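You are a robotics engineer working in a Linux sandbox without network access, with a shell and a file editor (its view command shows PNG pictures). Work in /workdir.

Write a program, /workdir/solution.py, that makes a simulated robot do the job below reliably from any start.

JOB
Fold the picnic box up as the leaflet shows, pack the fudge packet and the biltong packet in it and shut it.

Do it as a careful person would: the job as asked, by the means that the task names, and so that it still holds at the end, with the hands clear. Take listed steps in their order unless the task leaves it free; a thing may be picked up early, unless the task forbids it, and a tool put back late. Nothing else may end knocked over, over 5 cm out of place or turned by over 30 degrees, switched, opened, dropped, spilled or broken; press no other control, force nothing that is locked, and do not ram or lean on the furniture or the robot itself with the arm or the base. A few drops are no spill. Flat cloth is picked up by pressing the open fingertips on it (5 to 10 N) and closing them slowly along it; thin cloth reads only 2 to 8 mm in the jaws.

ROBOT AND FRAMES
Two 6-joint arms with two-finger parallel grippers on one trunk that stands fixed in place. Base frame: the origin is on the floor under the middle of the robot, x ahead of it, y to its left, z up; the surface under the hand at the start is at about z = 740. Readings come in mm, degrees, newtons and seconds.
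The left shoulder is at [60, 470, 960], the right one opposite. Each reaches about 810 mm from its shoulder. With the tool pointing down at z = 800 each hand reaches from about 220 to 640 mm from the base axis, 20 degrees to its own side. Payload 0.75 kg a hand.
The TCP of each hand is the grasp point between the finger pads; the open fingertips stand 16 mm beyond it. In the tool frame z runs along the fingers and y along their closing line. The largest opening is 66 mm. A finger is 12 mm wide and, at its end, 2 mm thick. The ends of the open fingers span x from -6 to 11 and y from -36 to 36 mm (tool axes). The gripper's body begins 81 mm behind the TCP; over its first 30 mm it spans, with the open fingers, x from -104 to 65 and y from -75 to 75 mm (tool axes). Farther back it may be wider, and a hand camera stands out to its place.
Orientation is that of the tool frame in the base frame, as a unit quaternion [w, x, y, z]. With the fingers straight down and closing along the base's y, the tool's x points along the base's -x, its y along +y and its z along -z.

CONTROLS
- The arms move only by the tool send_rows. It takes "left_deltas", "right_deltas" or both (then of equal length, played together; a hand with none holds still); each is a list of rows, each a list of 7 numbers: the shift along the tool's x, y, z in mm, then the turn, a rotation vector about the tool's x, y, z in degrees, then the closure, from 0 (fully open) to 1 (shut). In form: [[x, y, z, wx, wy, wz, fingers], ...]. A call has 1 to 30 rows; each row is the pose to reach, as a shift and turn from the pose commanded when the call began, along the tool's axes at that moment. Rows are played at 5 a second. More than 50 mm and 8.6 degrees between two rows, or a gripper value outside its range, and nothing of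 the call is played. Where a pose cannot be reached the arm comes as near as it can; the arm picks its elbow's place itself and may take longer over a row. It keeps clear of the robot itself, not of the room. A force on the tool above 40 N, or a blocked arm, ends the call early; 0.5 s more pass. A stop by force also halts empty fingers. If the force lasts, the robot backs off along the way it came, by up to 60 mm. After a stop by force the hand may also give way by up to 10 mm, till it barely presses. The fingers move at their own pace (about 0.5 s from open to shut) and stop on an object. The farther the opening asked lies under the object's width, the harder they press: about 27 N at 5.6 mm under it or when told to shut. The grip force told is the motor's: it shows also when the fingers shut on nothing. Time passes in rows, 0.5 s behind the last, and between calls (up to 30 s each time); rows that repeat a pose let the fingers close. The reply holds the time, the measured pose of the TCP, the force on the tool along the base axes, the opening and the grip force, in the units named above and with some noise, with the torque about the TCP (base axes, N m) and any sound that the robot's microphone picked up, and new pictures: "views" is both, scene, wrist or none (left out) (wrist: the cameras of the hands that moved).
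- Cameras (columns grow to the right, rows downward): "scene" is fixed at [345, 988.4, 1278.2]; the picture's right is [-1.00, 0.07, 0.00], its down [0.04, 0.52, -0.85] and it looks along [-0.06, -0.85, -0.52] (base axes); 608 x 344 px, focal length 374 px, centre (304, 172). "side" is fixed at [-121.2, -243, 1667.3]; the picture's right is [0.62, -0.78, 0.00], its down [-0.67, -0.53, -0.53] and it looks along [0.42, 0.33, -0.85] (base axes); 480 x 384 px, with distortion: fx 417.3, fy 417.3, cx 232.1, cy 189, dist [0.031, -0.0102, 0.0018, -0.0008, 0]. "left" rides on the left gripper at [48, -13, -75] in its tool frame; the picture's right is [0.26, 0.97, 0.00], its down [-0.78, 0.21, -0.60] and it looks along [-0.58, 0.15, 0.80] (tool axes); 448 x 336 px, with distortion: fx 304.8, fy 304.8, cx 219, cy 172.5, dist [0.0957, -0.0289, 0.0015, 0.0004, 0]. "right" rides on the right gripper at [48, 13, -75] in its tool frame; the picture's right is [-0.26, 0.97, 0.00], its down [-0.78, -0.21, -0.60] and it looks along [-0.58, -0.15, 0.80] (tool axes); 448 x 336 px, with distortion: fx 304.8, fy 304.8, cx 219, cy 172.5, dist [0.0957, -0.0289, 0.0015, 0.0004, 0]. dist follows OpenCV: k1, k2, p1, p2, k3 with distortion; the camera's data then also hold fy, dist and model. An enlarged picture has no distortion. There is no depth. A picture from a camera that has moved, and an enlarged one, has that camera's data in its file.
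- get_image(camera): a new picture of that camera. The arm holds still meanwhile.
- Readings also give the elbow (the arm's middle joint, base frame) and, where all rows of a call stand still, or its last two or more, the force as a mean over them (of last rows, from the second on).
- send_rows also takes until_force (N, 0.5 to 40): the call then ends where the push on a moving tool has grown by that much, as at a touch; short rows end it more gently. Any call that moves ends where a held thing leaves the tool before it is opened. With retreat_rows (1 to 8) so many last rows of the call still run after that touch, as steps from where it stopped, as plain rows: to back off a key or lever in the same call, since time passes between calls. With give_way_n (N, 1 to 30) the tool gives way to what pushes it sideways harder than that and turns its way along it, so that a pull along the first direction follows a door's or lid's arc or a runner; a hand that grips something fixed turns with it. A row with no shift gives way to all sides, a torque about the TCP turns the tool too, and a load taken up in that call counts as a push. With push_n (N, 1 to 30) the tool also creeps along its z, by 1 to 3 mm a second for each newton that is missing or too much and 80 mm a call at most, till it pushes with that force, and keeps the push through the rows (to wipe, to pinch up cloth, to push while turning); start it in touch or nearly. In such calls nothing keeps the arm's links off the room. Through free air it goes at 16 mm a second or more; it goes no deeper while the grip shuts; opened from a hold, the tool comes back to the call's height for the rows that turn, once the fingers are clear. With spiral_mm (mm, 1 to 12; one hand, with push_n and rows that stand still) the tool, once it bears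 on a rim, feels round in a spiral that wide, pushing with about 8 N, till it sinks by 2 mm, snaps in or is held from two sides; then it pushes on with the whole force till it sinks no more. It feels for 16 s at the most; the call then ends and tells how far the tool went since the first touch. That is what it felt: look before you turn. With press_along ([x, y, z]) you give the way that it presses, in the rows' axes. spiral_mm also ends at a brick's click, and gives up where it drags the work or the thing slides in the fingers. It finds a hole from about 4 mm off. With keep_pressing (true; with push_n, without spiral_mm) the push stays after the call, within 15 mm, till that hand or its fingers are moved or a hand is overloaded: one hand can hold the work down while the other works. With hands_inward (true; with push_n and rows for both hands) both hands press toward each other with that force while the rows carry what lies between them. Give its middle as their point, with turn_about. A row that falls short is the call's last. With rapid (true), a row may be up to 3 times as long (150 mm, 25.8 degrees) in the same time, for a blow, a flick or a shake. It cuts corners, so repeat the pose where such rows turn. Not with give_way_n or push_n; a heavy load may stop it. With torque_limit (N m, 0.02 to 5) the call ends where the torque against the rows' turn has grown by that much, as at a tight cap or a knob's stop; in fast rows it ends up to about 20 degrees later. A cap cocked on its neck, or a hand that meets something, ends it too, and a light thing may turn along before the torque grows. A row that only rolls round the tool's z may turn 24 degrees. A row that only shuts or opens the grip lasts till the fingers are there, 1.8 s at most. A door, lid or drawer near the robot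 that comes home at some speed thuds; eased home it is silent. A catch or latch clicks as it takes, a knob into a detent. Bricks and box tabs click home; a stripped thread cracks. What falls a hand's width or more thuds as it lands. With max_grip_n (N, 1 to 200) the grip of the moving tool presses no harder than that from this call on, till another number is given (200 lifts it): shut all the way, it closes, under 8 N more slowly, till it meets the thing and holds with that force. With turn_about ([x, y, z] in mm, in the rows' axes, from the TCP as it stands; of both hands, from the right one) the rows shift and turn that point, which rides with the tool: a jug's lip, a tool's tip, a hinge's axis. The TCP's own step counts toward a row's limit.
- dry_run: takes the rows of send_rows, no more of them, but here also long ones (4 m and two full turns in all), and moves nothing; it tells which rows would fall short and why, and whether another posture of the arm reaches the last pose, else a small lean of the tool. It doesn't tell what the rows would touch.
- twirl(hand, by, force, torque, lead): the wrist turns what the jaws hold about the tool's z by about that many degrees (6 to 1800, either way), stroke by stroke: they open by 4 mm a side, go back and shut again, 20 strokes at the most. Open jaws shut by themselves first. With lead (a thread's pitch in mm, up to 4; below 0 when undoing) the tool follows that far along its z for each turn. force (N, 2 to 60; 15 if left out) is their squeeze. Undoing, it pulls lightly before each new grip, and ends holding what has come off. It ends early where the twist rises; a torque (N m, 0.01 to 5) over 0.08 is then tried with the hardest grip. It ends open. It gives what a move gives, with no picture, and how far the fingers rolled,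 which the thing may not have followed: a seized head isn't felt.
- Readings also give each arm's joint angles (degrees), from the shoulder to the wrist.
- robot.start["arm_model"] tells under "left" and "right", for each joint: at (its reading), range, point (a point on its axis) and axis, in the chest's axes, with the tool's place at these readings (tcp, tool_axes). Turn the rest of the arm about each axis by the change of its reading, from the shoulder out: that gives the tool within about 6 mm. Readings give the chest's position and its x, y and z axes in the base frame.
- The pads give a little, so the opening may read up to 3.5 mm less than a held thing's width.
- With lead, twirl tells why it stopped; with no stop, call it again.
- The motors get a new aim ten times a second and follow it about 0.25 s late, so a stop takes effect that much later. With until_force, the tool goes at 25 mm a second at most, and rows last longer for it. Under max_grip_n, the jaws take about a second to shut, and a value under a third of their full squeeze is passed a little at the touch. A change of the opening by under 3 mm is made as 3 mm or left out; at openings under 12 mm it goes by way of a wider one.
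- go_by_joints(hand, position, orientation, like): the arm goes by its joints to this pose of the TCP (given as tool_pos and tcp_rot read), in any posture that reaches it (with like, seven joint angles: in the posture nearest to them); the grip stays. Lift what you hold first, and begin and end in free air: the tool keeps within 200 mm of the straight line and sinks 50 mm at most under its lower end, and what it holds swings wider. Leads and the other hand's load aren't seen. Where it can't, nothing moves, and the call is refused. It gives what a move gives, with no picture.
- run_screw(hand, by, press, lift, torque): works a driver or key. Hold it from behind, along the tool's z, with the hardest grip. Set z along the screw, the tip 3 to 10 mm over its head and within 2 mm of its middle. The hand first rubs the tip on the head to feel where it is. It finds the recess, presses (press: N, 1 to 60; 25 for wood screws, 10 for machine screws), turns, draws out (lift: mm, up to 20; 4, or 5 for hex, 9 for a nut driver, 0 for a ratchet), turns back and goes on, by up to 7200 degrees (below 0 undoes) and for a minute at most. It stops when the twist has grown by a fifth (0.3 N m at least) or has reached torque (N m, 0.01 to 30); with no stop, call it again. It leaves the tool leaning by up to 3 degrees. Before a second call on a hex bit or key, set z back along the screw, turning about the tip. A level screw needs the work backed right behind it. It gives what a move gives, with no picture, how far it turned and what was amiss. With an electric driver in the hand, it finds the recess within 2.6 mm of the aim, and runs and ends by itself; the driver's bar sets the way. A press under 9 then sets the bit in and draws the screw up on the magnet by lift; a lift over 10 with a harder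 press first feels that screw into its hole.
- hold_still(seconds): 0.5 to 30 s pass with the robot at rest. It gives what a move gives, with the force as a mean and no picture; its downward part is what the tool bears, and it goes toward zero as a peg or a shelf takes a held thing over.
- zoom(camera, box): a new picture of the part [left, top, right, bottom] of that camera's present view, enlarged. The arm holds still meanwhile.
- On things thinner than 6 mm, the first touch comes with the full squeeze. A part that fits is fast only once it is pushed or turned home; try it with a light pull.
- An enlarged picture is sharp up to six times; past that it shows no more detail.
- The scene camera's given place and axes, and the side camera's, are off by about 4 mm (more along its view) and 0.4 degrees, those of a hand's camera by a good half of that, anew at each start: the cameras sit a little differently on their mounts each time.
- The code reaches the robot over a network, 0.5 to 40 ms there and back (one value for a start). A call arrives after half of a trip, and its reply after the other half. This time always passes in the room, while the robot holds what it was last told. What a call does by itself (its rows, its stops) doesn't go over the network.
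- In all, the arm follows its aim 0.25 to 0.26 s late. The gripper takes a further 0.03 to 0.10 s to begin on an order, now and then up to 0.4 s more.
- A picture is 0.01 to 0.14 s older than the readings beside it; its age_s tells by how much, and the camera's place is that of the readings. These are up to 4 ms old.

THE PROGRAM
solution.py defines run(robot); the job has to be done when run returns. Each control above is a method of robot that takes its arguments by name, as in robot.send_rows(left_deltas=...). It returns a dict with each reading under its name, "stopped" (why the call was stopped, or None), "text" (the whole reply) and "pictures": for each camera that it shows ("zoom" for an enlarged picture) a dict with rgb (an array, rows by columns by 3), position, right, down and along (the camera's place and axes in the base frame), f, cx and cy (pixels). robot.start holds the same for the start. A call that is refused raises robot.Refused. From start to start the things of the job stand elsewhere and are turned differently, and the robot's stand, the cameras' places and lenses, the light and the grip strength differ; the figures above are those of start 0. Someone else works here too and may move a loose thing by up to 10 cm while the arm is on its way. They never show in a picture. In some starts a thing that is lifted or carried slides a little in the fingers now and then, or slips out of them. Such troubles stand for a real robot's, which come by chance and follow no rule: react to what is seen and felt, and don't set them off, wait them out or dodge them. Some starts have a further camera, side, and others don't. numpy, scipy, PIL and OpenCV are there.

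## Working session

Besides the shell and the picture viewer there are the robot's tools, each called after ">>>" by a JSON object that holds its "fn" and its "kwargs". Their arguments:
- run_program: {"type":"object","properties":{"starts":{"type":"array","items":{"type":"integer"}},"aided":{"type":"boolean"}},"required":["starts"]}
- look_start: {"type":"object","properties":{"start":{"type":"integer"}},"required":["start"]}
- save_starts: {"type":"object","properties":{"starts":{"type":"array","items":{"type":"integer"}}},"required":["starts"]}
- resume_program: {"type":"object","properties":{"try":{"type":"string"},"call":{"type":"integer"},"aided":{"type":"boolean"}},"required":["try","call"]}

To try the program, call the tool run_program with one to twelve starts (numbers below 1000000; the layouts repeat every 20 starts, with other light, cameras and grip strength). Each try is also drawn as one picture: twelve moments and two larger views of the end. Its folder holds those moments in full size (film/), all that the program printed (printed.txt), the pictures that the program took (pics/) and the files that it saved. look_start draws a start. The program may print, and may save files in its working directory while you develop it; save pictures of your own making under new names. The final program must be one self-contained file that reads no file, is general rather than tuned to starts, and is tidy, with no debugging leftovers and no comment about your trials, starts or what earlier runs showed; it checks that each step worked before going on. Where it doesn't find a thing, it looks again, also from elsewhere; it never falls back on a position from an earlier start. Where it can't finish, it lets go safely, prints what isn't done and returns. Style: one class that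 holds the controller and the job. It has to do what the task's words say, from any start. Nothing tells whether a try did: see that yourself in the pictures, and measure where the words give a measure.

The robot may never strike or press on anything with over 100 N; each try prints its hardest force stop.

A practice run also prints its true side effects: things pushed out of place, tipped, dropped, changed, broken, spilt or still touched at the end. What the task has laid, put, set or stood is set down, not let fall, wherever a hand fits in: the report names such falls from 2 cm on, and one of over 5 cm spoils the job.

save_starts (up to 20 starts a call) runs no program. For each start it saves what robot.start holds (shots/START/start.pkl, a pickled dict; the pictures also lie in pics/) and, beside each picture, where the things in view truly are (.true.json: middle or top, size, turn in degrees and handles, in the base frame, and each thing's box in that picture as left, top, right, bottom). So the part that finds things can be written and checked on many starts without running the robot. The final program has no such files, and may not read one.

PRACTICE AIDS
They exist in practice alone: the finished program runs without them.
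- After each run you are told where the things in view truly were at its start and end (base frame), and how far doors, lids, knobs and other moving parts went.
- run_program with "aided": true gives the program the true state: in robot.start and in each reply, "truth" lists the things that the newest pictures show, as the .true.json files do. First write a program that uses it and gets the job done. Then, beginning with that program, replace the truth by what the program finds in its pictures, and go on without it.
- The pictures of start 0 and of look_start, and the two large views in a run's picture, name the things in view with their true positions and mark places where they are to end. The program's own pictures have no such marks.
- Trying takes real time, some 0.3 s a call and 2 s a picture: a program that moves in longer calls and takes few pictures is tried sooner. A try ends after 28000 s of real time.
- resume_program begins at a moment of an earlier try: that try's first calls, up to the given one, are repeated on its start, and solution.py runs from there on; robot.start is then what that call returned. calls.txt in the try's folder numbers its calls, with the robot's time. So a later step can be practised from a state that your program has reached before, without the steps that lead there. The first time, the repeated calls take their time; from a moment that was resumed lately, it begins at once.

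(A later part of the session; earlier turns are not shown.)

```bash
cd /workdir; cat dev/prise.py; python3 dev/prise.py "near wing" '057*' '056*' | cut -c1-200; python3 dev/prise.py "back wall" '057*' '056*' | cut -c1-200
```

```text
import sys,re,glob
rows={}
for p in sorted(sum((glob.glob(f'/workdir/runs/{a}/out.txt') for a in sys.argv[2:]),[])):
    step='';eng=None;k=0
    for l in open(p):
        if ' STEP ' in l: step=l.split('STEP ')[1].split(' |')[0].strip(); k=0
        elif ' engaged ' in l: eng=l
        elif ' stroke 0 40' in l and sys.argv[1] in step:
            k+=1; g=lambda s,t: re.search(t,s)[1]
            print(p.split('/')[-2][:3],p.split('/')[-2][9:].rjust(2),step[-14:],k,'push',g(l,r'stroke 0 40 (\d+)'),'err',g(eng,r'err (\[[^]]*\])'),'F',g(eng,r'F (\[[^]]*\])'),'gf',g(eng,r'gf ([\d.]+)'),'->',g(l,r'gf ([\d.]+)'),' '.join(re.findall(r'(?:fw|wt|iw|bw| l|fl):-?\d+',l)))
056  0  the near wing 1 push 10 err [1.6 0.3 -0.4] F [-14.5 3.5 -0.5] gf 6.1 -> 0.0 fw:90 wt:81 iw:98 bw:10  l:3 fl:65
056  0  the near wing 2 push 11 err [2.3 0.8 -0.6] F [-14.4 2.5 -0.1] gf 7.2 -> 6.4 fw:90 wt:81 iw:98 bw:10  l:3 fl:65
056  1  the near wing 1 push 10 err [0.7 -0.2 0.2] F [-15.0 4.2 1.4] gf 7.2 -> 7.3 fw:90 wt:81 iw:98 bw:9  l:3 fl:66
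056 10  the near wing 1 push 10 err [2.3 -0.6 -0.9] F [-13.4 3.7 -0.6] gf 5.9 -> 6.2 fw:90 wt:81 iw:98 bw:10  l:3 fl:66
056 11  the near wing 1 push 10 err [3.1 -0.0 0.5] F [-12.0 0.8 -1.1] gf 6.5 -> 6.3 fw:90 wt:80 iw:99 bw:9  l:2 fl:66
056 14  the near wing 1 push 10 err [1.2 -0.3 1.2] F [-14.1 3.0 1.1] gf 7.0 -> 5.9 fw:90 wt:80 iw:99 bw:7  l:3 fl:66
056 16  the near wing 1 push 10 err [0.8 -2.1 3.6] F [-15.6 4.0 2.1] gf 7.1 -> 7.1 fw:90 wt:81 iw:98 bw:8  l:3 fl:66
056  3  the near wing 1 push 10 err [1.9 0.5 -0.3] F [-13.5 3.1 -1.0] gf 6.6 -> 6.3 fw:90 wt:80 iw:99 bw:10  l:2 fl:66
056  4  the near wing 1 push 10 err [0.8 1.1 0.3] F [-15.5 4.1 -0.6] gf 7.1 -> 6.9 fw:90 wt:81 iw:98 bw:10  l:3 fl:66
056  6  the near wing 1 push 10 err [3.1 -0.5 0.4] F [-12.9 3.2 0.7] gf 5.7 -> 0.0 fw:90 wt:81 iw:98 bw:9  l:3 fl:66
056  6  the near wing 2 push 11 err [3.0 0.0 0.6] F [-14.3 3.7 -0.3] gf 7.0 -> 6.2 fw:90 wt:81 iw:98 bw:9  l:3 fl:66
056  8  the near wing 1 push 10 err [0.3 0.4 0.6] F [-12.9 2.2 -1.4] gf 6.5 -> 5.7 fw:90 wt:80 iw:99 bw:8  l:3 fl:65
056  9  the near wing 1 push 10 err [0.6 -0.1 1.0] F [-14.3 4.2 2.6] gf 7.2 -> 6.3 fw:90 wt:81 iw:98 bw:9  l:3 fl:66
057  1  the near wing 1 push 10 err [0.7 0.2 -0.1] F [-14.6 3.7 -0.2] gf 6.3 -> 0.0 fw:90 wt:81 iw:98 bw:10  l:2 fl:66
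057  1  the near wing 2 push 11 err [1.3 -0.4 -0.4] F [-15.1 3.3 -0.1] gf 6.9 -> 5.6 fw:90 wt:81 iw:98 bw:10  l:2 fl:66
057 12  the near wing 1 push 10 err [0.3 -1.0 2.5] F [-16.5 4.2 1.0] gf 7.2 -> 7.7 fw:90 wt:81 iw:98 bw:8  l:3 fl:66
057 14  the near wing 1 push 10 err [-0.2 -1.3 0.5] F [-15.0 1.2 -0.8] gf 7.2 -> 6.6 fw:90 wt:81 iw:98 bw:8  l:3 fl:66
057 15  the near wing 1 push 10 err [1.2 -1.4 1.9] F [-14.6 3.1 -0.4] gf 6.5 -> 6.0 fw:90 wt:81 iw:98 bw:8  l:3 fl:65
057 18  the near wing 1 push 10 err [2.7 -1.0 1.1] F [-13.7 4.4 -0.9] gf 6.7 -> 0.1 fw:90 wt:81 iw:98 bw:8  l:2 fl:66
057 18  the near wing 2 push 11 err [3.0 -1.9 1.1] F [-16.6 5.1 0.2] gf 8.1 -> 5.9 fw:90 wt:81 iw:98 bw:8  l:2 fl:66
057 19  the near wing 1 push 10 err [0.9 -1.7 0.2] F [-13.7 2.7 -1.8] gf 8.1 -> 5.7 fw:90 wt:81 iw:98 bw:9  l:3 fl:65
057  2  the near wing 1 push 10 err [0.9 1.5 -0.8] F [-15.7 2.5 -0.7] gf 7.4 -> 0.1 fw:90 wt:82 iw:98 bw:10  l:3 fl:65
057  2  the near wing 2 push 11 err [0.9 1.5 -1.4] F [-15.5 1.3 -0.4] gf 7.9 -> 0.1 fw:90 wt:82 iw:98 bw:10  l:3 fl:65
057  2  the near wing 3 push 12 err [1.1 2.6 -1.2] F [-18.1 5.2 -1.1] gf 8.0 -> 0.0 fw:90 wt:82 iw:98 bw:10  l:3 fl:65
057  2  the near wing 4 push 8 err [0.6 2.5 -1.2] F [-12.5 3.5 -1.1] gf 6.4 -> 0.0 fw:90 wt:82 iw:98 bw:10  l:3 fl:65
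057  2  the near wing 5 push 10 err [1.2 -0.6 -1.2] F [-14.7 3.0 -1.9] gf 7.3 -> 0.2 fw:90 wt:82 iw:98 bw:9  l:2 fl:65
057  2  the near wing 6 push 11 err [1.3 -0.5 -1.2] F [-16.6 2.0 -1.9] gf 8.1 -> 0.1 fw:90 wt:82 iw:98 bw:9  l:2 fl:65
057  2  the near wing 7 push 12 err [1.4 0.9 -1.2] F [-17.8 3.6 -1.2] gf 7.8 -> 0.1 fw:90 wt:82 iw:98 bw:9  l:2 fl:65
057  2  the near wing 8 push 8 err [0.8 -1.5 -1.0] F [-13.9 1.1 -1.3] gf 5.7 -> 0.0 fw:90 wt:82 iw:98 bw:9  l:2 fl:65
057  2  the near wing 9 push 10 err [0.8 0.2 -1.1] F [-13.9 0.4 -0.7] gf 7.1 -> 0.1 fw:90 wt:82 iw:98 bw:9  l:2 fl:65
057  2  the near wing 10 push 11 err [0.8 0.4 -1.2] F [-15.8 3.6 -1.3] gf 7.2 -> 0.1 fw:90 wt:82 iw:98 bw:9  l:2 fl:65
057  2  the near wing 11 push 12 err [0.9 1.0 -1.2] F [-18.1 4.8 -1.0] gf 7.7 -> 0.0 fw:90 wt:82 iw:98 bw:9  l:2 fl:65
057  2  the near wing 12 push 8 err [0.7 0.2 -1.0] F [-12.5 2.6 -1.1] gf 5.7 -> 0.1 fw:90 wt:82 iw:98 bw:9  l:2 fl:65
057  2  the near wing 13 push 10 err [0.6 -0.4 -1.6] F [-13.2 0.8 -1.7] gf 7.0 -> 0.1 fw:90 wt:82 iw:98 bw:9 fl:65
057  2  the near wing 14 push 11 err [0.6 0.4 -1.5] F [-17.2 3.6 -0.9] gf 7.7 -> 0.0 fw:90 wt:82 iw:98 bw:9 fl:65
057  2  the near wing 15 push 12 err [0.9 1.4 -1.4] F [-18.0 4.3 -1.1] gf 8.0 -> 0.1 fw:90 wt:82 iw:98 bw:9 fl:65
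057  2  the near wing 16 push 8 err [0.5 -0.5 -0.7] F [-11.1 0.3 -1.4] gf 5.4 -> 0.0 fw:90 wt:82 iw:98 bw:9 fl:65
057  2  the near wing 17 push 10 err [1.4 0.4 -1.1] F [-13.2 1.2 -1.2] gf 7.5 -> 0.2 fw:90 wt:82 iw:98 bw:8 fl:65
057  2  the near wing 18 push 11 err [1.4 0.6 -1.1] F [-14.8 2.6 -0.8] gf 7.1 -> 0.1 fw:90 wt:82 iw:98 bw:8 fl:65
057  2  the near wing 19 push 12 err [1.6 0.1 -1.3] F [-17.1 2.5 -1.0] gf 8.1 -> 0.1 fw:90 wt:82 iw:98 bw:8 fl:65
057  2  the near wing 20 push 8 err [1.1 0.5 -1.5] F [-11.9 0.5 -1.2] gf 7.0 -> 0.0 fw:90 wt:82 iw:98 bw:8 fl:65
057  3  the near wing 1 push 10 err [2.1 0.4 -0.1] F [-12.9 2.6 0.2] gf 6.4 -> 0.0 fw:90 wt:81 iw:98 bw:10  l:2 fl:66
057  3  the near wing 2 push 11 err [2.5 0.1 -0.2] F [-15.5 4.1 -1.0] gf 6.9 -> 6.3 fw:90 wt:81 iw:98 bw:10  l:2 fl:66
057  5  the near wing 1 push 10 err [1.1 1.3 -0.5] F [-11.8 2.4 -0.8] gf 7.0 -> 0.0 fw:90 wt:81 iw:98 bw:17 fl:67
057  5  the near wing 2 push 11 err [1.3 -0.7 -1.4] F [-12.8 2.0 -1.3] gf 7.0 -> 6.2 fw:90 wt:81 iw:98 bw:17 fl:67
057  7  the near wing 1 push 10 err [1.8 2.4 -1.4] F [-14.5 4.1 -1.1] gf 6.5 -> 6.2 fw:90 wt:82 iw:97 bw:18 fl:67
057  8  the near wing 1 push 10 err [1.4 -2.2 0.8] F [-14.5 6.1 -1.2] gf 6.9 -> 0.1 fw:90 wt:82 iw:98 bw:9  l:3 fl:66
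057  8  the near wing 2 push 11 err [1.7 -3.7 -0.5] F [-14.7 1.6 -1.4] gf 7.3 -> 6.9 fw:90 wt:82 iw:98 bw:9  l:3 fl:66
056  0 l and the flap 1 push 5 err [-2.8 -3.2 0.2] F [-1.6 5.9 0.0] gf 3.1 -> 0.1 fw:90 wt:81 iw:98
056  0 l and the flap 2 push 6 err [-2.9 -3.5 0.5] F [-2.4 7.5 -0.5] gf 3.2 -> 1.8 fw:90 wt:81 iw:98 bw:4  l:34 fl:4
056  1 l and the flap 1 push 5 err [0.8 -2.9 1.5] F [-2.7 7.1 0.0] gf 4.0 -> 1.2 fw:90 wt:80 iw:99 bw:2  l:36 fl:4
056 10 l and the flap 1 push 5 err [-0.2 -2.5 -0.0] F [-0.1 6.1 -2.0] gf 2.7 -> 0.1 fw:90 wt:80 iw:99
056 10 l and the flap 2 push 6 err [-3.9 -2.6 0.2] F [-4.1 5.5 -0.1] gf 2.4 -> 1.7 fw:90 wt:80 iw:99 bw:4  l:34 fl:4
056 11 l and the flap 1 push 5 err [-2.2 -0.7 1.2] F [-2.9 5.5 -0.2] gf 2.4 -> 0.2 fw:90 wt:80 iw:100
056 11 l and the flap 2 push 6 err [-3.1 -1.2 0.6] F [-1.6 6.9 -1.4] gf 3.8 -> 1.6 fw:90 wt:80 iw:100 bw:4  l:34 fl:4
056 14 l and the flap 1 push 5 err [2.5 -0.4 2.8] F [-1.7 6.8 0.6] gf 3.6 -> 1.8 fw:90 wt:80 iw:99  l:37 fl:4
056 16 l and the flap 1 push 5 err [-1.0 -2.1 2.8] F [-4.7 5.6 0.7] gf 2.6 -> 1.4 fw:90 wt:80 iw:99 bw:2  l:36 fl:4
056  3 l and the flap 1 push 5 err [1.9 -2.5 1.2] F [1.4 6.1 -2.7] gf 3.7 -> 1.6 fw:90 wt:80 iw:99 bw:8  l:30 fl:4
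056  4 l and the flap 1 push 5 err [-0.6 -2.5 0.9] F [-3.4 5.7 0.2] gf 2.0 -> 1.9 fw:90 wt:80 iw:99 bw:3  l:34 fl:4
056  6 l and the flap 1 push 5 err [-2.6 -2.6 0.6] F [-2.2 5.7 0.2] gf 3.4 -> 0.1 fw:90 wt:80 iw:99
056  6 l and the flap 2 push 6 err [-3.7 -3.3 0.7] F [-3.1 6.4 0.6] gf 3.0 -> 1.5 fw:90 wt:80 iw:99 bw:2  l:36 fl:4
056  8 l and the flap 1 push 5 err [-3.0 -1.0 0.4] F [-0.1 5.7 -3.4] gf 2.1 -> 1.7 fw:90 wt:80 iw:100  l:38 fl:4
056  9 l and the flap 1 push 5 err [-1.8 -1.2 1.6] F [-3.0 6.6 1.4] gf 2.7 -> 1.8 fw:90 wt:80 iw:99 bw:2  l:36 fl:4
057  1 l and the flap 1 push 5 err [1.2 -3.2 0.5] F [-1.7 6.2 -0.1] gf 4.0 -> 1.3 fw:90 wt:80 iw:99 bw:5  l:33 fl:4
057 12 l and the flap 1 push 5 err [1.4 -2.2 1.8] F [-3.5 6.3 3.3] gf 2.9 -> 1.5 fw:90 wt:80 iw:99  l:38 fl:5
057 13 l and the flap 1 push 5 err [-2.9 -1.8 -1.0] F [-1.7 4.9 -0.8] gf 2.2 -> 0.0 fw:90 wt:81 iw:98
057 13 l and the flap 2 push 6 err [-4.3 -2.6 -0.6] F [-3.3 7.2 -0.6] gf 2.6 -> 0.1 fw:90 wt:81 iw:98
057 14 l and the flap 1 push 5 err [-0.6 -2.5 2.5] F [-3.2 6.1 2.7] gf 2.6 -> 2.3 fw:90 wt:80 iw:99  l:38 fl:4
057 15 l and the flap 1 push 5 err [0.2 -2.1 1.5] F [-1.7 7.1 -0.3] gf 3.0 -> 2.1 fw:90 wt:80 iw:99 bw:3  l:35 fl:4
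057 18 l and the flap 1 push 5 err [-3.0 -2.7 -0.0] F [-2.2 6.8 -0.2] gf 3.1 -> 1.0 fw:90 wt:80 iw:99 bw:6  l:31 fl:4
057 19 l and the flap 1 push 5 err [-0.5 -2.4 1.0] F [-2.2 8.0 2.8] gf 3.6 -> 2.1 fw:90 wt:80 iw:99 bw:4  l:34 fl:4
057  2 l and the flap 1 push 5 err [-3.5 -2.6 0.3] F [-2.8 6.0 -0.2] gf 2.8 -> 0.1 fw:90 wt:80 iw:99
057  2 l and the flap 2 push 6 err [-4.7 -3.4 0.2] F [-3.0 8.5 -0.6] gf 3.8 -> 0.2 fw:90 wt:80 iw:99
057  2 l and the flap 3 push 5 err [-3.3 -3.2 0.4] F [-2.7 7.1 -0.3] gf 3.0 -> 1.6 fw:90 wt:80 iw:99 bw:4  l:34 fl:4
057  3 l and the flap 1 push 5 err [1.6 -2.6 1.0] F [1.0 4.5 -1.2] gf 2.2 -> 1.6 fw:90 wt:81 iw:98 bw:6  l:32 fl:4
057  5 l and the flap 1 push 5 err [-0.7 -1.5 0.2] F [-1.8 5.6 -0.2] gf 2.6 -> 0.1 fw:90 wt:80 iw:99
057  7 l and the flap 1 push 5 err [-0.7 -2.2 0.3] F [-1.7 4.7 -1.1] gf 2.5 -> 0.0 fw:90 wt:80 iw:99
057  7 l and the flap 2 push 6 err [-4.0 -2.7 -1.3] F [-2.8 5.8 -1.5] gf 2.8 -> 0.0 fw:90 wt:80 iw:99
057  8 l and the flap 1 push 5 err [0.2 -2.6 -0.2] F [-1.7 8.6 -1.6] gf 4.8 -> 1.6 fw:90 wt:80 iw:99 bw:2  l:36 fl:4
```

```bash
cd /workdir; awk -F'[][]' '$2>=418 && $2<=490' runs/057_start2/out.txt | grep -v "^ *moved" | cut -c1-230; python3 dev/prise.py "far wing" '057*' '056*' | cut -c1-100
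```

```text
[420] t=754 fit [316.9 -84.4 0.2] 272 0.0 0.0 [0.5 0.6 0.1] ()
[420] look ok [316.9 -84.4 0.2] err [0.7 -1.4 0.1] fbe:5 nbe:6 fl:5 | true fs:91 ns:90 fbe:93 nbe:93 ffe:90 nfe:90 fw:90 wt:81 iw:98 bw:12 l:9 fl:65
[421] t=756 missing 0.0
[422] t=758 missing 0.0
[430] t=770 engaged L + [74.7 240.4 5.8] - [126.4 240.4 1.7] err [-1.5 0.5 1.8] F [13.8 -0.0 -3.6] gap 51.8 gf 5.9
[431] t=772 stroke 0 40 10 L + [38.5 228.4 28.9] - [87.9 226.1 22.8] err [-29.5 -13.7 -6.1] F [3.7 -3.8 -3.0] gap 49.8 gf 0.1 | fs:91 ns:90 fbe:93 nbe:93 ffe:90 nfe:90 fw:90 wt:81 iw:98 bw:11 l:3 fwg:12 fl:65 [-0.7 5.4 -0.1]
[432] t=774 released | fs:91 ns:90 fbe:93 nbe:93 ffe:90 nfe:90 fw:90 wt:81 iw:98 bw:11 l:3 fwg:12 fl:65 [-0.7 5.4 -0.1]
[434] t=777 engaged L + [72.9 241.0 6.6] - [124.2 240.7 2.2] err [-3.5 0.9 2.2] F [12.9 0.6 -0.6] gap 51.5 gf 5.5
[435] t=779 stroke 0 40 11 L + [55.1 241.2 32.7] - [105.5 240.5 27.3] err [-12.3 0.7 -1.6] F [8.7 -0.8 -1.4] gap 50.7 gf 3.5 | fs:91 ns:90 fbe:93 nbe:93 ffe:90 nfe:90 fw:90 wt:81 iw:98 bw:11 l:3 fwg:58 fl:65 [-0.7 5.4 -0.1]
[436] t=781 released | fs:91 ns:90 fbe:93 nbe:93 ffe:90 nfe:90 fw:90 wt:81 iw:98 bw:11 l:3 fwg:27 fl:65 [-0.7 5.4 -0.1]
[438] t=783 engaged L + [69.2 238.8 2.8] - [119.1 238.4 -1.7] err [-7.3 -1.4 -1.9] F [4.0 -0.5 -1.3] gap 50.1 gf 0.2
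[439] t=786 stroke 12 60 5 L + [48.0 238.8 29.2] - [98.2 238.5 24.4] err [-7.9 -1.3 -5.8] F [6.9 -2.6 -6.0] gap 50.4 gf 1.9 | fs:91 ns:90 fbe:93 nbe:93 ffe:90 nfe:90 fw:90 wt:81 iw:98 bw:11 l:3 fwg:66 fl:65 [-0.7 5.4 -0.1]
[440] t=788 high -0.1 7.0 | fs:91 ns:90 fbe:93 nbe:93 ffe:90 nfe:90 fw:90 wt:81 iw:98 bw:11 l:3 fwg:161 fl:65 [-0.7 5.4 -0.1]
[442] t=793 over L + [29.2 241.1 12.8] - [47.9 241.0 11.3] err [-3.0 1.3 -3.2] F [2.9 -0.8 3.3] gap 18.8 gf 1.2 | fs:91 ns:90 fbe:93 nbe:93 ffe:90 nfe:90 fw:90 wt:81 iw:98 bw:11 l:3 fwg:163 fl:65 [-0.7 5.4 -0.1]
[447] t=803 fit [316.5 -84.1 0.2] 307 0.0 18.4 [0.6 0.8 0.1] (9.9 6.7 92.4)
[447] look ok [316.5 -84.1 0.2] err [0.3 -2.1 0.1] fbe:5 nbe:6 fl:5 | true fs:91 ns:90 fbe:93 nbe:93 ffe:90 nfe:90 fw:90 wt:81 iw:98 bw:10 l:7 fwg:94 fl:65
[447] t=803 real=2570 STEP fold the near wing | fs:91 ns:90 fbe:93 nbe:93 ffe:90 nfe:90 fw:90 wt:81 iw:98 bw:10 l:7 fwg:94 fl:65 [-0.3 2.1 -0.1]
[447] t=803 station [316.5 -84.1 0.2] -49.9 [370.0 -82.0 -1.0] 6.0 | fs:91 ns:90 fbe:93 nbe:93 ffe:90 nfe:90 fw:90 wt:81 iw:98 bw:10 l:7 fwg:94 fl:65 [-0.3 2.1 -0.1]
[448] t=807 missing 0.0
[449] t=809 missing 0.0
[461] t=826 fit [370.7 -81.8 -1.0] 484 0.0 0.0 [0.3 0.4 0.1] ()
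[461] look ok [370.7 -81.8 -1.0] err [-0.5 -0.8 -0.4] fbe:5 nbe:6 fl:4 | true fs:91 ns:90 fbe:93 nbe:93 ffe:90 nfe:90 fw:90 wt:82 iw:98 bw:10 l:7 fwg:94 fl:65
[462] t=828 missing 0.0
[463] t=830 missing 0.0
[472] t=843 engaged L + [-127.0 242.9 -0.9] - [-62.9 242.7 1.8] err [0.9 1.5 -0.8] F [-15.7 2.5 -0.7] gap 64.1 gf 7.4
[473] t=845 stroke 0 40 10 L + [-92.8 246.7 30.6] - [-31.1 248.9 35.3] err [24.5 5.3 1.6] F [-0.9 0.3 -2.2] gap 61.9 gf 0.1 | fs:91 ns:90 fbe:93 nbe:93 ffe:90 nfe:90 fw:90 wt:82 iw:98 bw:10 l:3 fwg:94 fl:65 [0.5 3.8 0.1]
[474] t=847 released | fs:91 ns:90 fbe:93 nbe:93 ffe:90 nfe:90 fw:90 wt:82 iw:98 bw:10 l:3 fwg:94 fl:65 [0.5 3.8 0.1]
[476] t=850 engaged L + [-127.1 242.8 -1.4] - [-62.8 242.7 1.6] err [0.9 1.5 -1.4] F [-15.5 1.3 -0.4] gap 64.4 gf 7.9
[477] t=852 stroke 0 40 11 L + [-89.6 246.6 31.7] - [-27.9 249.0 36.4] err [26.6 5.3 2.8] F [-0.7 -0.1 -2.8] gap 61.9 gf 0.1 | fs:91 ns:90 fbe:93 nbe:93 ffe:90 nfe:90 fw:90 wt:82 iw:98 bw:10 l:3 fwg:94 fl:65 [-0.5 3.8 0.1]
[478] t=854 released | fs:91 ns:90 fbe:93 nbe:93 ffe:90 nfe:90 fw:90 wt:82 iw:98 bw:10 l:3 fwg:94 fl:65 [-0.5 3.8 0.1]
[480] t=856 engaged L + [-125.9 244.0 -1.3] - [-61.5 243.6 1.7] err [1.1 2.6 -1.2] F [-18.1 5.2 -1.1] gap 64.4 gf 8.0
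[481] t=858 stroke 0 40 12 L + [-87.4 246.8 31.9] - [-25.7 249.6 36.9] err [28.9 5.4 2.9] F [-0.8 0.2 -2.4] gap 61.9 gf 0.0 | fs:91 ns:90 fbe:93 nbe:93 ffe:90 nfe:90 fw:90 wt:82 iw:98 bw:10 l:3 fwg:94 fl:65 [-0.5 3.8 0.1]
[482] t=860 released | fs:91 ns:90 fbe:93 nbe:93 ffe:90 nfe:90 fw:90 wt:82 iw:98 bw:10 l:3 fwg:94 fl:65 [-0.5 3.8 0.1]
[484] t=863 engaged L + [-126.0 243.9 -1.3] - [-62.3 243.3 1.5] err [0.6 2.5 -1.2] F [-12.5 3.5 -1.1] gap 63.8 gf 6.4
[485] t=865 stroke 0 40 8 L + [-96.0 245.8 29.6] - [-34.3 248.0 33.9] err [20.3 4.5 0.7] F [-1.9 0.9 -2.0] gap 61.9 gf 0.0 | fs:91 ns:90 fbe:93 nbe:93 ffe:90 nfe:90 fw:90 wt:82 iw:98 bw:10 l:3 fwg:94 fl:65 [-0.5 3.8 0.1]
[486] t=867 released | fs:91 ns:90 fbe:93 nbe:93 ffe:90 nfe:90 fw:90 wt:82 iw:98 bw:10 l:3 fwg:94 fl:65 [-0.5 3.8 0.1]
[487] t=867 TROUBLE the near wing slips off the finger | fs:91 ns:90 fbe:93 nbe:93 ffe:90 nfe:90 fw:90 wt:82 iw:98 bw:10 l:3 fwg:94 fl:65 [-0.5 3.8 0.1]
056  0 d the far wing 1 push 10 err [-1.4 0.9 -0.4] F [14.2 -1.4 -2.6] gf 5.8 -> 0.0 fw:90 wt:81 iw:
056  0 d the far wing 2 push 11 err [-2.7 1.1 1.7] F [13.2 -1.1 -0.5] gf 7.0 -> 3.9 fw:90 wt:81 iw:9
056  1 d the far wing 1 push 10 err [-0.6 0.2 1.5] F [13.9 -0.7 -3.2] gf 6.8 -> 5.0 fw:90 wt:80 iw:9
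056 10 d the far wing 1 push 10 err [-0.7 0.8 1.5] F [12.9 -1.6 -4.2] gf 6.7 -> 4.3 fw:90 wt:80 iw:9
056 11 d the far wing 1 push 10 err [-0.8 0.9 2.5] F [14.8 -1.5 -2.9] gf 7.6 -> 5.3 fw:90 wt:80 iw:9
056 14 d the far wing 1 push 10 err [-0.8 1.1 3.2] F [14.9 -0.7 -3.4] gf 6.6 -> 5.3 fw:90 wt:80 iw:9
056 16 d the far wing 1 push 10 err [-1.0 0.7 3.2] F [14.4 -1.3 -2.1] gf 6.2 -> 5.4 fw:90 wt:81 iw:9
056  3 d the far wing 1 push 10 err [-1.6 0.8 0.6] F [14.2 -1.5 -4.2] gf 5.2 -> 0.0 fw:90 wt:80 iw:9
056  3 d the far wing 2 push 11 err [-2.9 0.5 1.4] F [13.2 -0.8 -0.6] gf 5.6 -> 3.6 fw:90 wt:80 iw:9
056  4 d the far wing 1 push 10 err [-1.1 2.0 1.7] F [15.6 -0.4 -2.3] gf 5.9 -> 4.2 fw:90 wt:81 iw:9
056  6 d the far wing 1 push 10 err [-0.9 0.9 1.0] F [16.0 -1.4 -3.7] gf 6.4 -> 5.2 fw:90 wt:80 iw:9
056  8 d the far wing 1 push 10 err [-0.2 1.5 2.1] F [15.2 -1.3 -3.0] gf 7.0 -> 4.9 fw:90 wt:80 iw:9
056  9 d the far wing 1 push 10 err [-0.9 2.4 1.8] F [14.8 -1.1 -3.7] gf 7.6 -> 4.8 fw:90 wt:80 iw:9
057  1 d the far wing 1 push 10 err [-0.7 0.6 0.3] F [14.0 -2.0 -3.3] gf 7.6 -> 4.4 fw:90 wt:81 iw:9
057 12 d the far wing 1 push 10 err [-1.8 -1.5 3.1] F [15.6 -2.6 -2.2] gf 6.2 -> 4.8 fw:90 wt:81 iw:
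057 14 d the far wing 1 push 10 err [-2.6 -0.5 0.9] F [14.6 -2.1 -2.6] gf 5.9 -> 5.5 fw:90 wt:81 iw:
057 15 d the far wing 1 push 10 err [-0.8 0.3 2.5] F [15.9 -1.5 -2.3] gf 6.5 -> 5.7 fw:90 wt:81 iw:9
057 18 d the far wing 1 push 10 err [-0.4 0.4 0.5] F [13.2 -0.8 -2.5] gf 6.8 -> 0.0 fw:90 wt:81 iw:9
057 18 d the far wing 2 push 11 err [-1.3 1.1 1.6] F [11.9 1.8 -0.8] gf 6.4 -> 4.6 fw:90 wt:81 iw:98
057 19 d the far wing 1 push 10 err [-2.2 0.8 1.8] F [13.7 -0.4 -2.8] gf 6.4 -> 5.4 fw:90 wt:80 iw:9
057  2 d the far wing 1 push 10 err [-1.5 0.5 1.8] F [13.8 -0.0 -3.6] gf 5.9 -> 0.1 fw:90 wt:81 iw:9
057  2 d the far wing 2 push 11 err [-3.5 0.9 2.2] F [12.9 0.6 -0.6] gf 5.5 -> 3.5 fw:90 wt:81 iw:98
057  3 d the far wing 1 push 10 err [-1.2 1.3 0.7] F [15.0 -1.3 -2.7] gf 6.3 -> 4.5 fw:90 wt:81 iw:9
057  5 d the far wing 1 push 10 err [-1.2 -0.4 -1.5] F [15.5 -1.3 -2.9] gf 6.1 -> 5.3 fw:90 wt:81 iw
057  7 d the far wing 1 push 10 err [-0.0 1.0 2.0] F [14.7 -1.9 -1.9] gf 7.4 -> 4.2 fw:90 wt:81 iw:9
057  8 d the far wing 1 push 10 err [-0.7 0.1 2.7] F [13.4 0.3 -3.0] gf 7.1 -> 4.2 fw:90 wt:81 iw:98
```

```bash
cd /workdir; cat src/p2.py; python3 dev/prise.py "side" '057*' '056*' | cut -c1-100 | awk '{print}' | head -70
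```

```text
    # ---- Kinematics ----

    def new_arm(self, name, side):
        picture = self.robot.start["pictures"][name]
        arm = SimpleNamespace(name=name, side=side, shoulder=vec(60, 470 * side, 960), fix=CALIBRATION_MEAN.copy(),
                              gap=WIDEST, trim=np.zeros(6), green=None)
        point, rotation = self.read_pose(arm)
        left, _, right = np.linalg.svd(np.stack([picture["right"], picture["down"], picture["along"]], 1))
        arm.mount = rotation.T @ (picture["position"] - point), rotation.T @ left @ right
        self.resync(arm)
        return arm

    def read_pose(self, arm):
        w, x, y, z = self.reading[arm.name + "_tcp_rot"]
        return vec(*self.reading[arm.name + "_tool_pos"]), Rotation.from_quat([x, y, z, w]).as_matrix()

    def read_joints(self, arm):
        return self.inverse(arm, *self.read_pose(arm))

    @staticmethod
    def links(arm, q):
        """The tool's pose for these joint angles, with each joint's axis and a point on it."""
        base = rz(q[0])
        elbow = arm.shoulder + base @ ry(q[1]) @ UPPER_ARM
        fore = base @ ry(q[1] + q[2])
        wrist = elbow + fore[:, 2] * FOREARM
        twist = fore @ rz(q[3])
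        tool = twist @ ry(q[4]) @ rz(q[5])
        axes = [UP, base[:, 1], base[:, 1], fore[:, 2], twist[:, 1], tool[:, 2]]
        return wrist + tool[:, 2] * HAND, tool, axes, [arm.shoulder, arm.shoulder, elbow, wrist, wrist, wrist]

    @staticmethod
    def inverse(arm, point, rotation):
        x, y, z = point - rotation[:, 2] * HAND - arm.shoulder
        upper, offset = norm(UPPER_ARM), atan2(UPPER_ARM[0], UPPER_ARM[2])
        bend = (x * x + y * y + z * z - upper ** 2 - FOREARM ** 2) / (2 * upper * FOREARM)
        if abs(bend) > 1:
            raise RuntimeError(f"the {arm.name} arm does not reach that far")
        bend = math.degrees(math.acos(bend))
        rise = atan2(math.hypot(x, y), z) - atan2(FOREARM * sin(bend), upper + FOREARM * cos(bend))
        wrist = (rz(atan2(y, x)) @ ry(rise + bend)).T @ rotation
        return vec(atan2(y, x), rise - offset, bend + offset, atan2(wrist[1, 2], wrist[0, 2]),
                   atan2(math.hypot(wrist[0, 2], wrist[1, 2]), wrist[2, 2]), atan2(wrist[2, 1], -wrist[2, 0]))

    def true_pose(self, arm, q, fix=None):
        """Where the tool truly is when the motors read these angles."""
        fix = arm.fix if fix is None else fix
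        point, rotation = self.links(arm, q + fix[:6])[:2]
        return point + fix[6:9], rotation

    def joints_for(self, arm, point, rotation):
        q = self.inverse(arm, point - arm.fix[6:9], rotation) - arm.fix[:6]
        if (q < JOINT_RANGE[:, 0] + 2).any() or (q > JOINT_RANGE[:, 1] - 2).any():
            raise RuntimeError(f"a joint of the {arm.name} arm would be at its end")
        return q

    @staticmethod
    def tip(finger=0, gap=0.0):
        """The tip of a finger (+1 or -1 along the tool's y) or, with 0, the point between both tips."""
        return vec(2.5, finger * gap / 2, 16)

    def tip_pose(self, arm, finger=0, q=None):
        """The place of a fingertip and the tool's rotation: as aimed at, or at the given joint angles."""
        point, rotation = self.true_pose(arm, arm.q if q is None else q)
        return point + rotation @ self.tip(finger, arm.gap), rotation

    def torques(self, arm, q, force, place=NONE):
        """The joint torques of a force at a place of the tool."""
        point, rotation, axes, pivots = self.links(arm, q + arm.fix[:6])
        return (np.cross(point + rotation @ place - np.array(pivots), force) * axes).sum(1) / 1000

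    def tip_error(self, arm, finger=0):
        return self.tip_pose(arm, finger, self.read_joints(arm))[0] - self.tip_pose(arm, finger)[0]

    def hand_points(self, arm, q, true=True):
        point, rotation = self.true_pose(arm, q) if true else self.links(arm, q)[:2]
        return point + np.vstack([HAND_SHAPE, HAND_CAMERA * (1, -arm.side, 1)]) @ rotation.T

    @staticmethod
    def from_shelf(points):
        ahead, beyond = points[:, 0] - SHELF_FRONT, np.maximum(points[:, 2] - SHELF_TOP, SHELF_BOTTOM - points[:, 2])
        return np.where((ahead > 0) & (beyond > 0), np.hypot(ahead, beyond), np.maximum(ahead, beyond)).min()

    def room(self, arm, q):
        """How many mm this posture has to spare toward the robot's shelf and the leaflets."""
        points = self.hand_points(arm, q)
        height = points[:, 2] - TABLE
        leaflet = np.maximum(self.leaflet_x + LEAFLET_LEAN * height - points[:, 0], height - LEAFLET_HEIGHT).min()
        return min(self.from_shelf(self.hand_points(arm, q, False)) - KEEP_OUT, self.from_shelf(points) - 6, leaflet - 6)

    def room_at(self, arm, point, rotation, finger=0, gap=0.0):
        """The same for a pose of a fingertip, with the arm's reach counted in."""
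        try:
            q = self.joints_for(arm, point - rotation @ self.tip(finger, gap), rotation)
        except RuntimeError:
            return -100.0
        return min(self.room(arm, q), q[2] - 30, 67 - q[1], q[4] - 12)

056  0 e the far side 1 push 12 err [-3.8 1.3 -0.1] F [14.7 -0.3 -2.2] gf 7.8 -> 5.5 
056  0  the near side 1 push 12 err [1.5 -1.3 1.7] F [-15.8 -2.2 -0.1] gf 7.5 -> 0.0 
056  0  the near side 2 push 12 err [1.7 -1.5 2.0] F [-17.8 -8.4 -0.4] gf 7.5 -> 2.5 
056  1 e the far side 1 push 12 err [-1.8 1.2 0.8] F [15.2 0.1 -3.1] gf 7.1 -> 5.2 
056  1  the near side 1 push 12 err [1.8 -2.7 1.1] F [-16.3 -2.5 -0.3] gf 8.2 -> 7.2 
056 10 e the far side 1 push 12 err [-2.6 1.8 -1.2] F [15.9 -1.4 -3.4] gf 6.9 -> 4.7 
056 10  the near side 1 push 12 err [0.2 -1.8 -0.1] F [-17.8 -8.2 -1.4] gf 7.9 -> 7.2 
056 11 e the far side 1 push 12 err [-1.7 1.0 0.5] F [16.1 -1.2 -3.2] gf 6.8 -> 4.8 
056 11  the near side 1 push 12 err [1.7 0.2 2.8] F [-16.5 -5.5 -1.4] gf 8.3 -> 6.7 
056 14 e the far side 1 push 12 err [-1.5 0.7 1.9] F [17.1 -1.1 -2.8] gf 7.9 -> 4.6 
056 14  the near side 1 push 12 err [3.2 -1.0 0.6] F [-14.5 -1.7 -1.9] gf 6.9 -> 6.4 
056 16 e the far side 1 push 12 err [-1.0 0.1 3.2] F [15.3 -1.5 -2.5] gf 8.3 -> 4.9 
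056 16  the near side 1 push 12 err [4.0 -0.4 0.5] F [-16.5 -4.6 -0.8] gf 8.0 -> 6.2 
056 18 e the far side 1 push 12 err [-0.7 -0.9 2.0] F [15.7 -1.4 -2.4] gf 8.0 -> 0.0 
056 18 e the far side 2 push 12 err [-5.2 -1.7 1.7] F [14.6 -1.0 -0.8] gf 6.6 -> 2.6 
056 18  the near side 1 push 12 err [2.4 -2.2 -0.5] F [-15.0 -2.8 2.7] gf 7.5 -> 0.1 
056 18  the near side 2 push 12 err [3.0 -1.3 -0.0] F [-16.2 -4.4 -0.2] gf 7.4 -> 3.8 
056  3 e the far side 1 push 12 err [-2.1 0.1 1.2] F [17.6 -1.4 -3.0] gf 7.2 -> 0.1 
056  3 e the far side 2 push 12 err [-5.0 0.4 0.1] F [13.5 0.3 -3.0] gf 6.8 -> 4.5 
056  3  the near side 1 push 12 err [1.8 -0.4 2.3] F [-15.0 -1.0 -1.6] gf 6.6 -> 0.1 
056  3  the near side 2 push 12 err [2.2 0.3 2.9] F [-15.6 -2.3 0.0] gf 6.8 -> 3.4 
056  4 e the far side 1 push 12 err [-2.2 3.4 1.3] F [16.1 -0.5 -3.5] gf 7.3 -> 5.1 
056  4  the near side 1 push 12 err [1.0 1.6 3.1] F [-18.4 -10.4 0.0] gf 7.4 -> 7.3 
056  6 e the far side 1 push 12 err [-1.4 2.3 2.0] F [17.6 -1.6 -3.0] gf 6.7 -> 4.7 
056  6  the near side 1 push 12 err [2.6 -1.4 -0.3] F [-14.3 -2.4 -2.2] gf 7.9 -> 0.1 
056  6  the near side 2 push 12 err [2.9 -1.4 -0.4] F [-16.0 -6.0 0.0] gf 8.3 -> 1.9 
056  8 e the far side 1 push 12 err [-1.1 1.8 1.5] F [15.0 1.9 -2.4] gf 7.6 -> 4.4 
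056  8  the near side 1 push 12 err [1.6 -0.2 1.7] F [-18.1 -5.7 -2.1] gf 7.9 -> 6.2 
056  9 e the far side 1 push 12 err [-1.8 2.5 0.4] F [15.6 -1.0 -1.9] gf 7.6 -> 5.3 
056  9  the near side 1 push 12 err [1.5 0.7 0.3] F [-15.5 -3.9 -1.1] gf 8.1 -> 6.2 
057  1 e the far side 1 push 12 err [-1.5 0.9 1.8] F [16.5 -1.2 -3.8] gf 7.7 -> 4.8 
057  1  the near side 1 push 12 err [2.3 -2.3 0.6] F [-19.0 -7.7 -1.5] gf 8.2 -> 6.7 
057 12 e the far side 1 push 12 err [-1.9 -1.1 2.2] F [16.9 -1.3 -2.9] gf 7.5 -> 5.4 
057 12  the near side 1 push 12 err [2.6 -1.7 -0.7] F [-17.5 -5.0 -0.7] gf 8.3 -> 6.8 
057 13 e the far side 1 push 12 err [-4.0 3.0 -1.8] F [15.1 -0.5 -2.3] gf 7.4 -> 3.9 
057 13  the near side 1 push 12 err [0.4 1.4 1.1] F [-15.6 -1.6 0.5] gf 6.8 -> 0.0 
057 13  the near side 2 push 12 err [1.1 0.0 1.2] F [-14.6 -1.2 -1.7] gf 7.1 -> 0.1 
057 13  the near side 3 push 14 err [6.4 -0.5 0.9] F [-16.9 -3.2 -1.3] gf 8.1 -> 4.4 
057 14 e the far side 1 push 12 err [-2.0 1.1 2.1] F [16.0 -1.1 -3.3] gf 6.7 -> 4.9 
057 14  the near side 1 push 12 err [1.9 -0.6 2.1] F [-18.5 -9.3 -0.2] gf 7.7 -> 7.3 
057 15 e the far side 1 push 12 err [-2.9 1.7 2.1] F [14.9 1.1 -2.5] gf 7.7 -> 4.8 
057 15  the near side 1 push 12 err [1.6 1.1 0.8] F [-15.6 -4.3 -1.2] gf 7.9 -> 6.2 
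057 18 e the far side 1 push 12 err [-2.1 0.7 0.7] F [17.3 -2.5 -4.0] gf 7.1 -> 0.1 
057 18 e the far side 2 push 12 err [-6.2 -1.0 1.5] F [13.7 -1.9 0.3] gf 5.5 -> 3.3 
057 18  the near side 1 push 12 err [1.9 -0.8 0.7] F [-16.0 -2.1 -0.3] gf 7.7 -> 0.0 
057 18  the near side 2 push 12 err [2.2 -0.9 2.1] F [-18.8 -8.7 -0.3] gf 7.7 -> 2.7 
057 19 e the far side 1 push 12 err [-2.5 2.0 1.7] F [11.1 3.5 -2.7] gf 6.9 -> 5.7 
057 19  the near side 1 push 12 err [1.9 -0.6 0.9] F [-18.0 -5.6 -1.3] gf 7.1 -> 5.4 
057  2 e the far side 1 push 12 err [-2.2 1.9 -0.5] F [17.7 -2.5 -2.7] gf 6.4 -> 4.8 
057  2  the near side 1 push 12 err [1.6 0.3 1.4] F [-18.3 -7.1 -1.0] gf 7.2 -> 0.2 
057  2  the near side 2 push 12 err [1.8 1.2 1.7] F [-17.6 -7.5 -0.2] gf 7.9 -> 2.3 
057  3 e the far side 1 push 12 err [-3.0 2.8 0.9] F [16.5 -2.0 -2.6] gf 6.6 -> 4.5 
057  3  the near side 1 push 12 err [0.9 -0.1 1.8] F [-18.0 -5.7 -0.7] gf 6.9 -> 5.9 
057  5 e the far side 1 push 12 err [-2.1 3.8 0.1] F [14.9 1.6 -2.6] gf 7.9 -> 4.4 
057  5  the near side 1 push 12 err [-0.4 -1.8 1.0] F [-17.4 -7.3 -2.3] gf 8.6 -> 7.5 
057  7 e the far side 1 push 12 err [-0.5 2.5 0.7] F [17.5 -0.2 -3.3] gf 8.1 -> 4.9 
057  7  the near side 1 push 12 err [0.8 1.6 2.9] F [-16.5 -4.7 -1.3] gf 7.5 -> 4.9 
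057  8 e the far side 1 push 12 err [-0.8 -0.7 2.6] F [16.4 -0.1 -2.6] gf 8.6 -> 4.6 
057  8  the near side 1 push 12 err [0.9 -0.3 1.1] F [-17.8 -4.8 -0.4] gf 7.2 -> 6.1 
```

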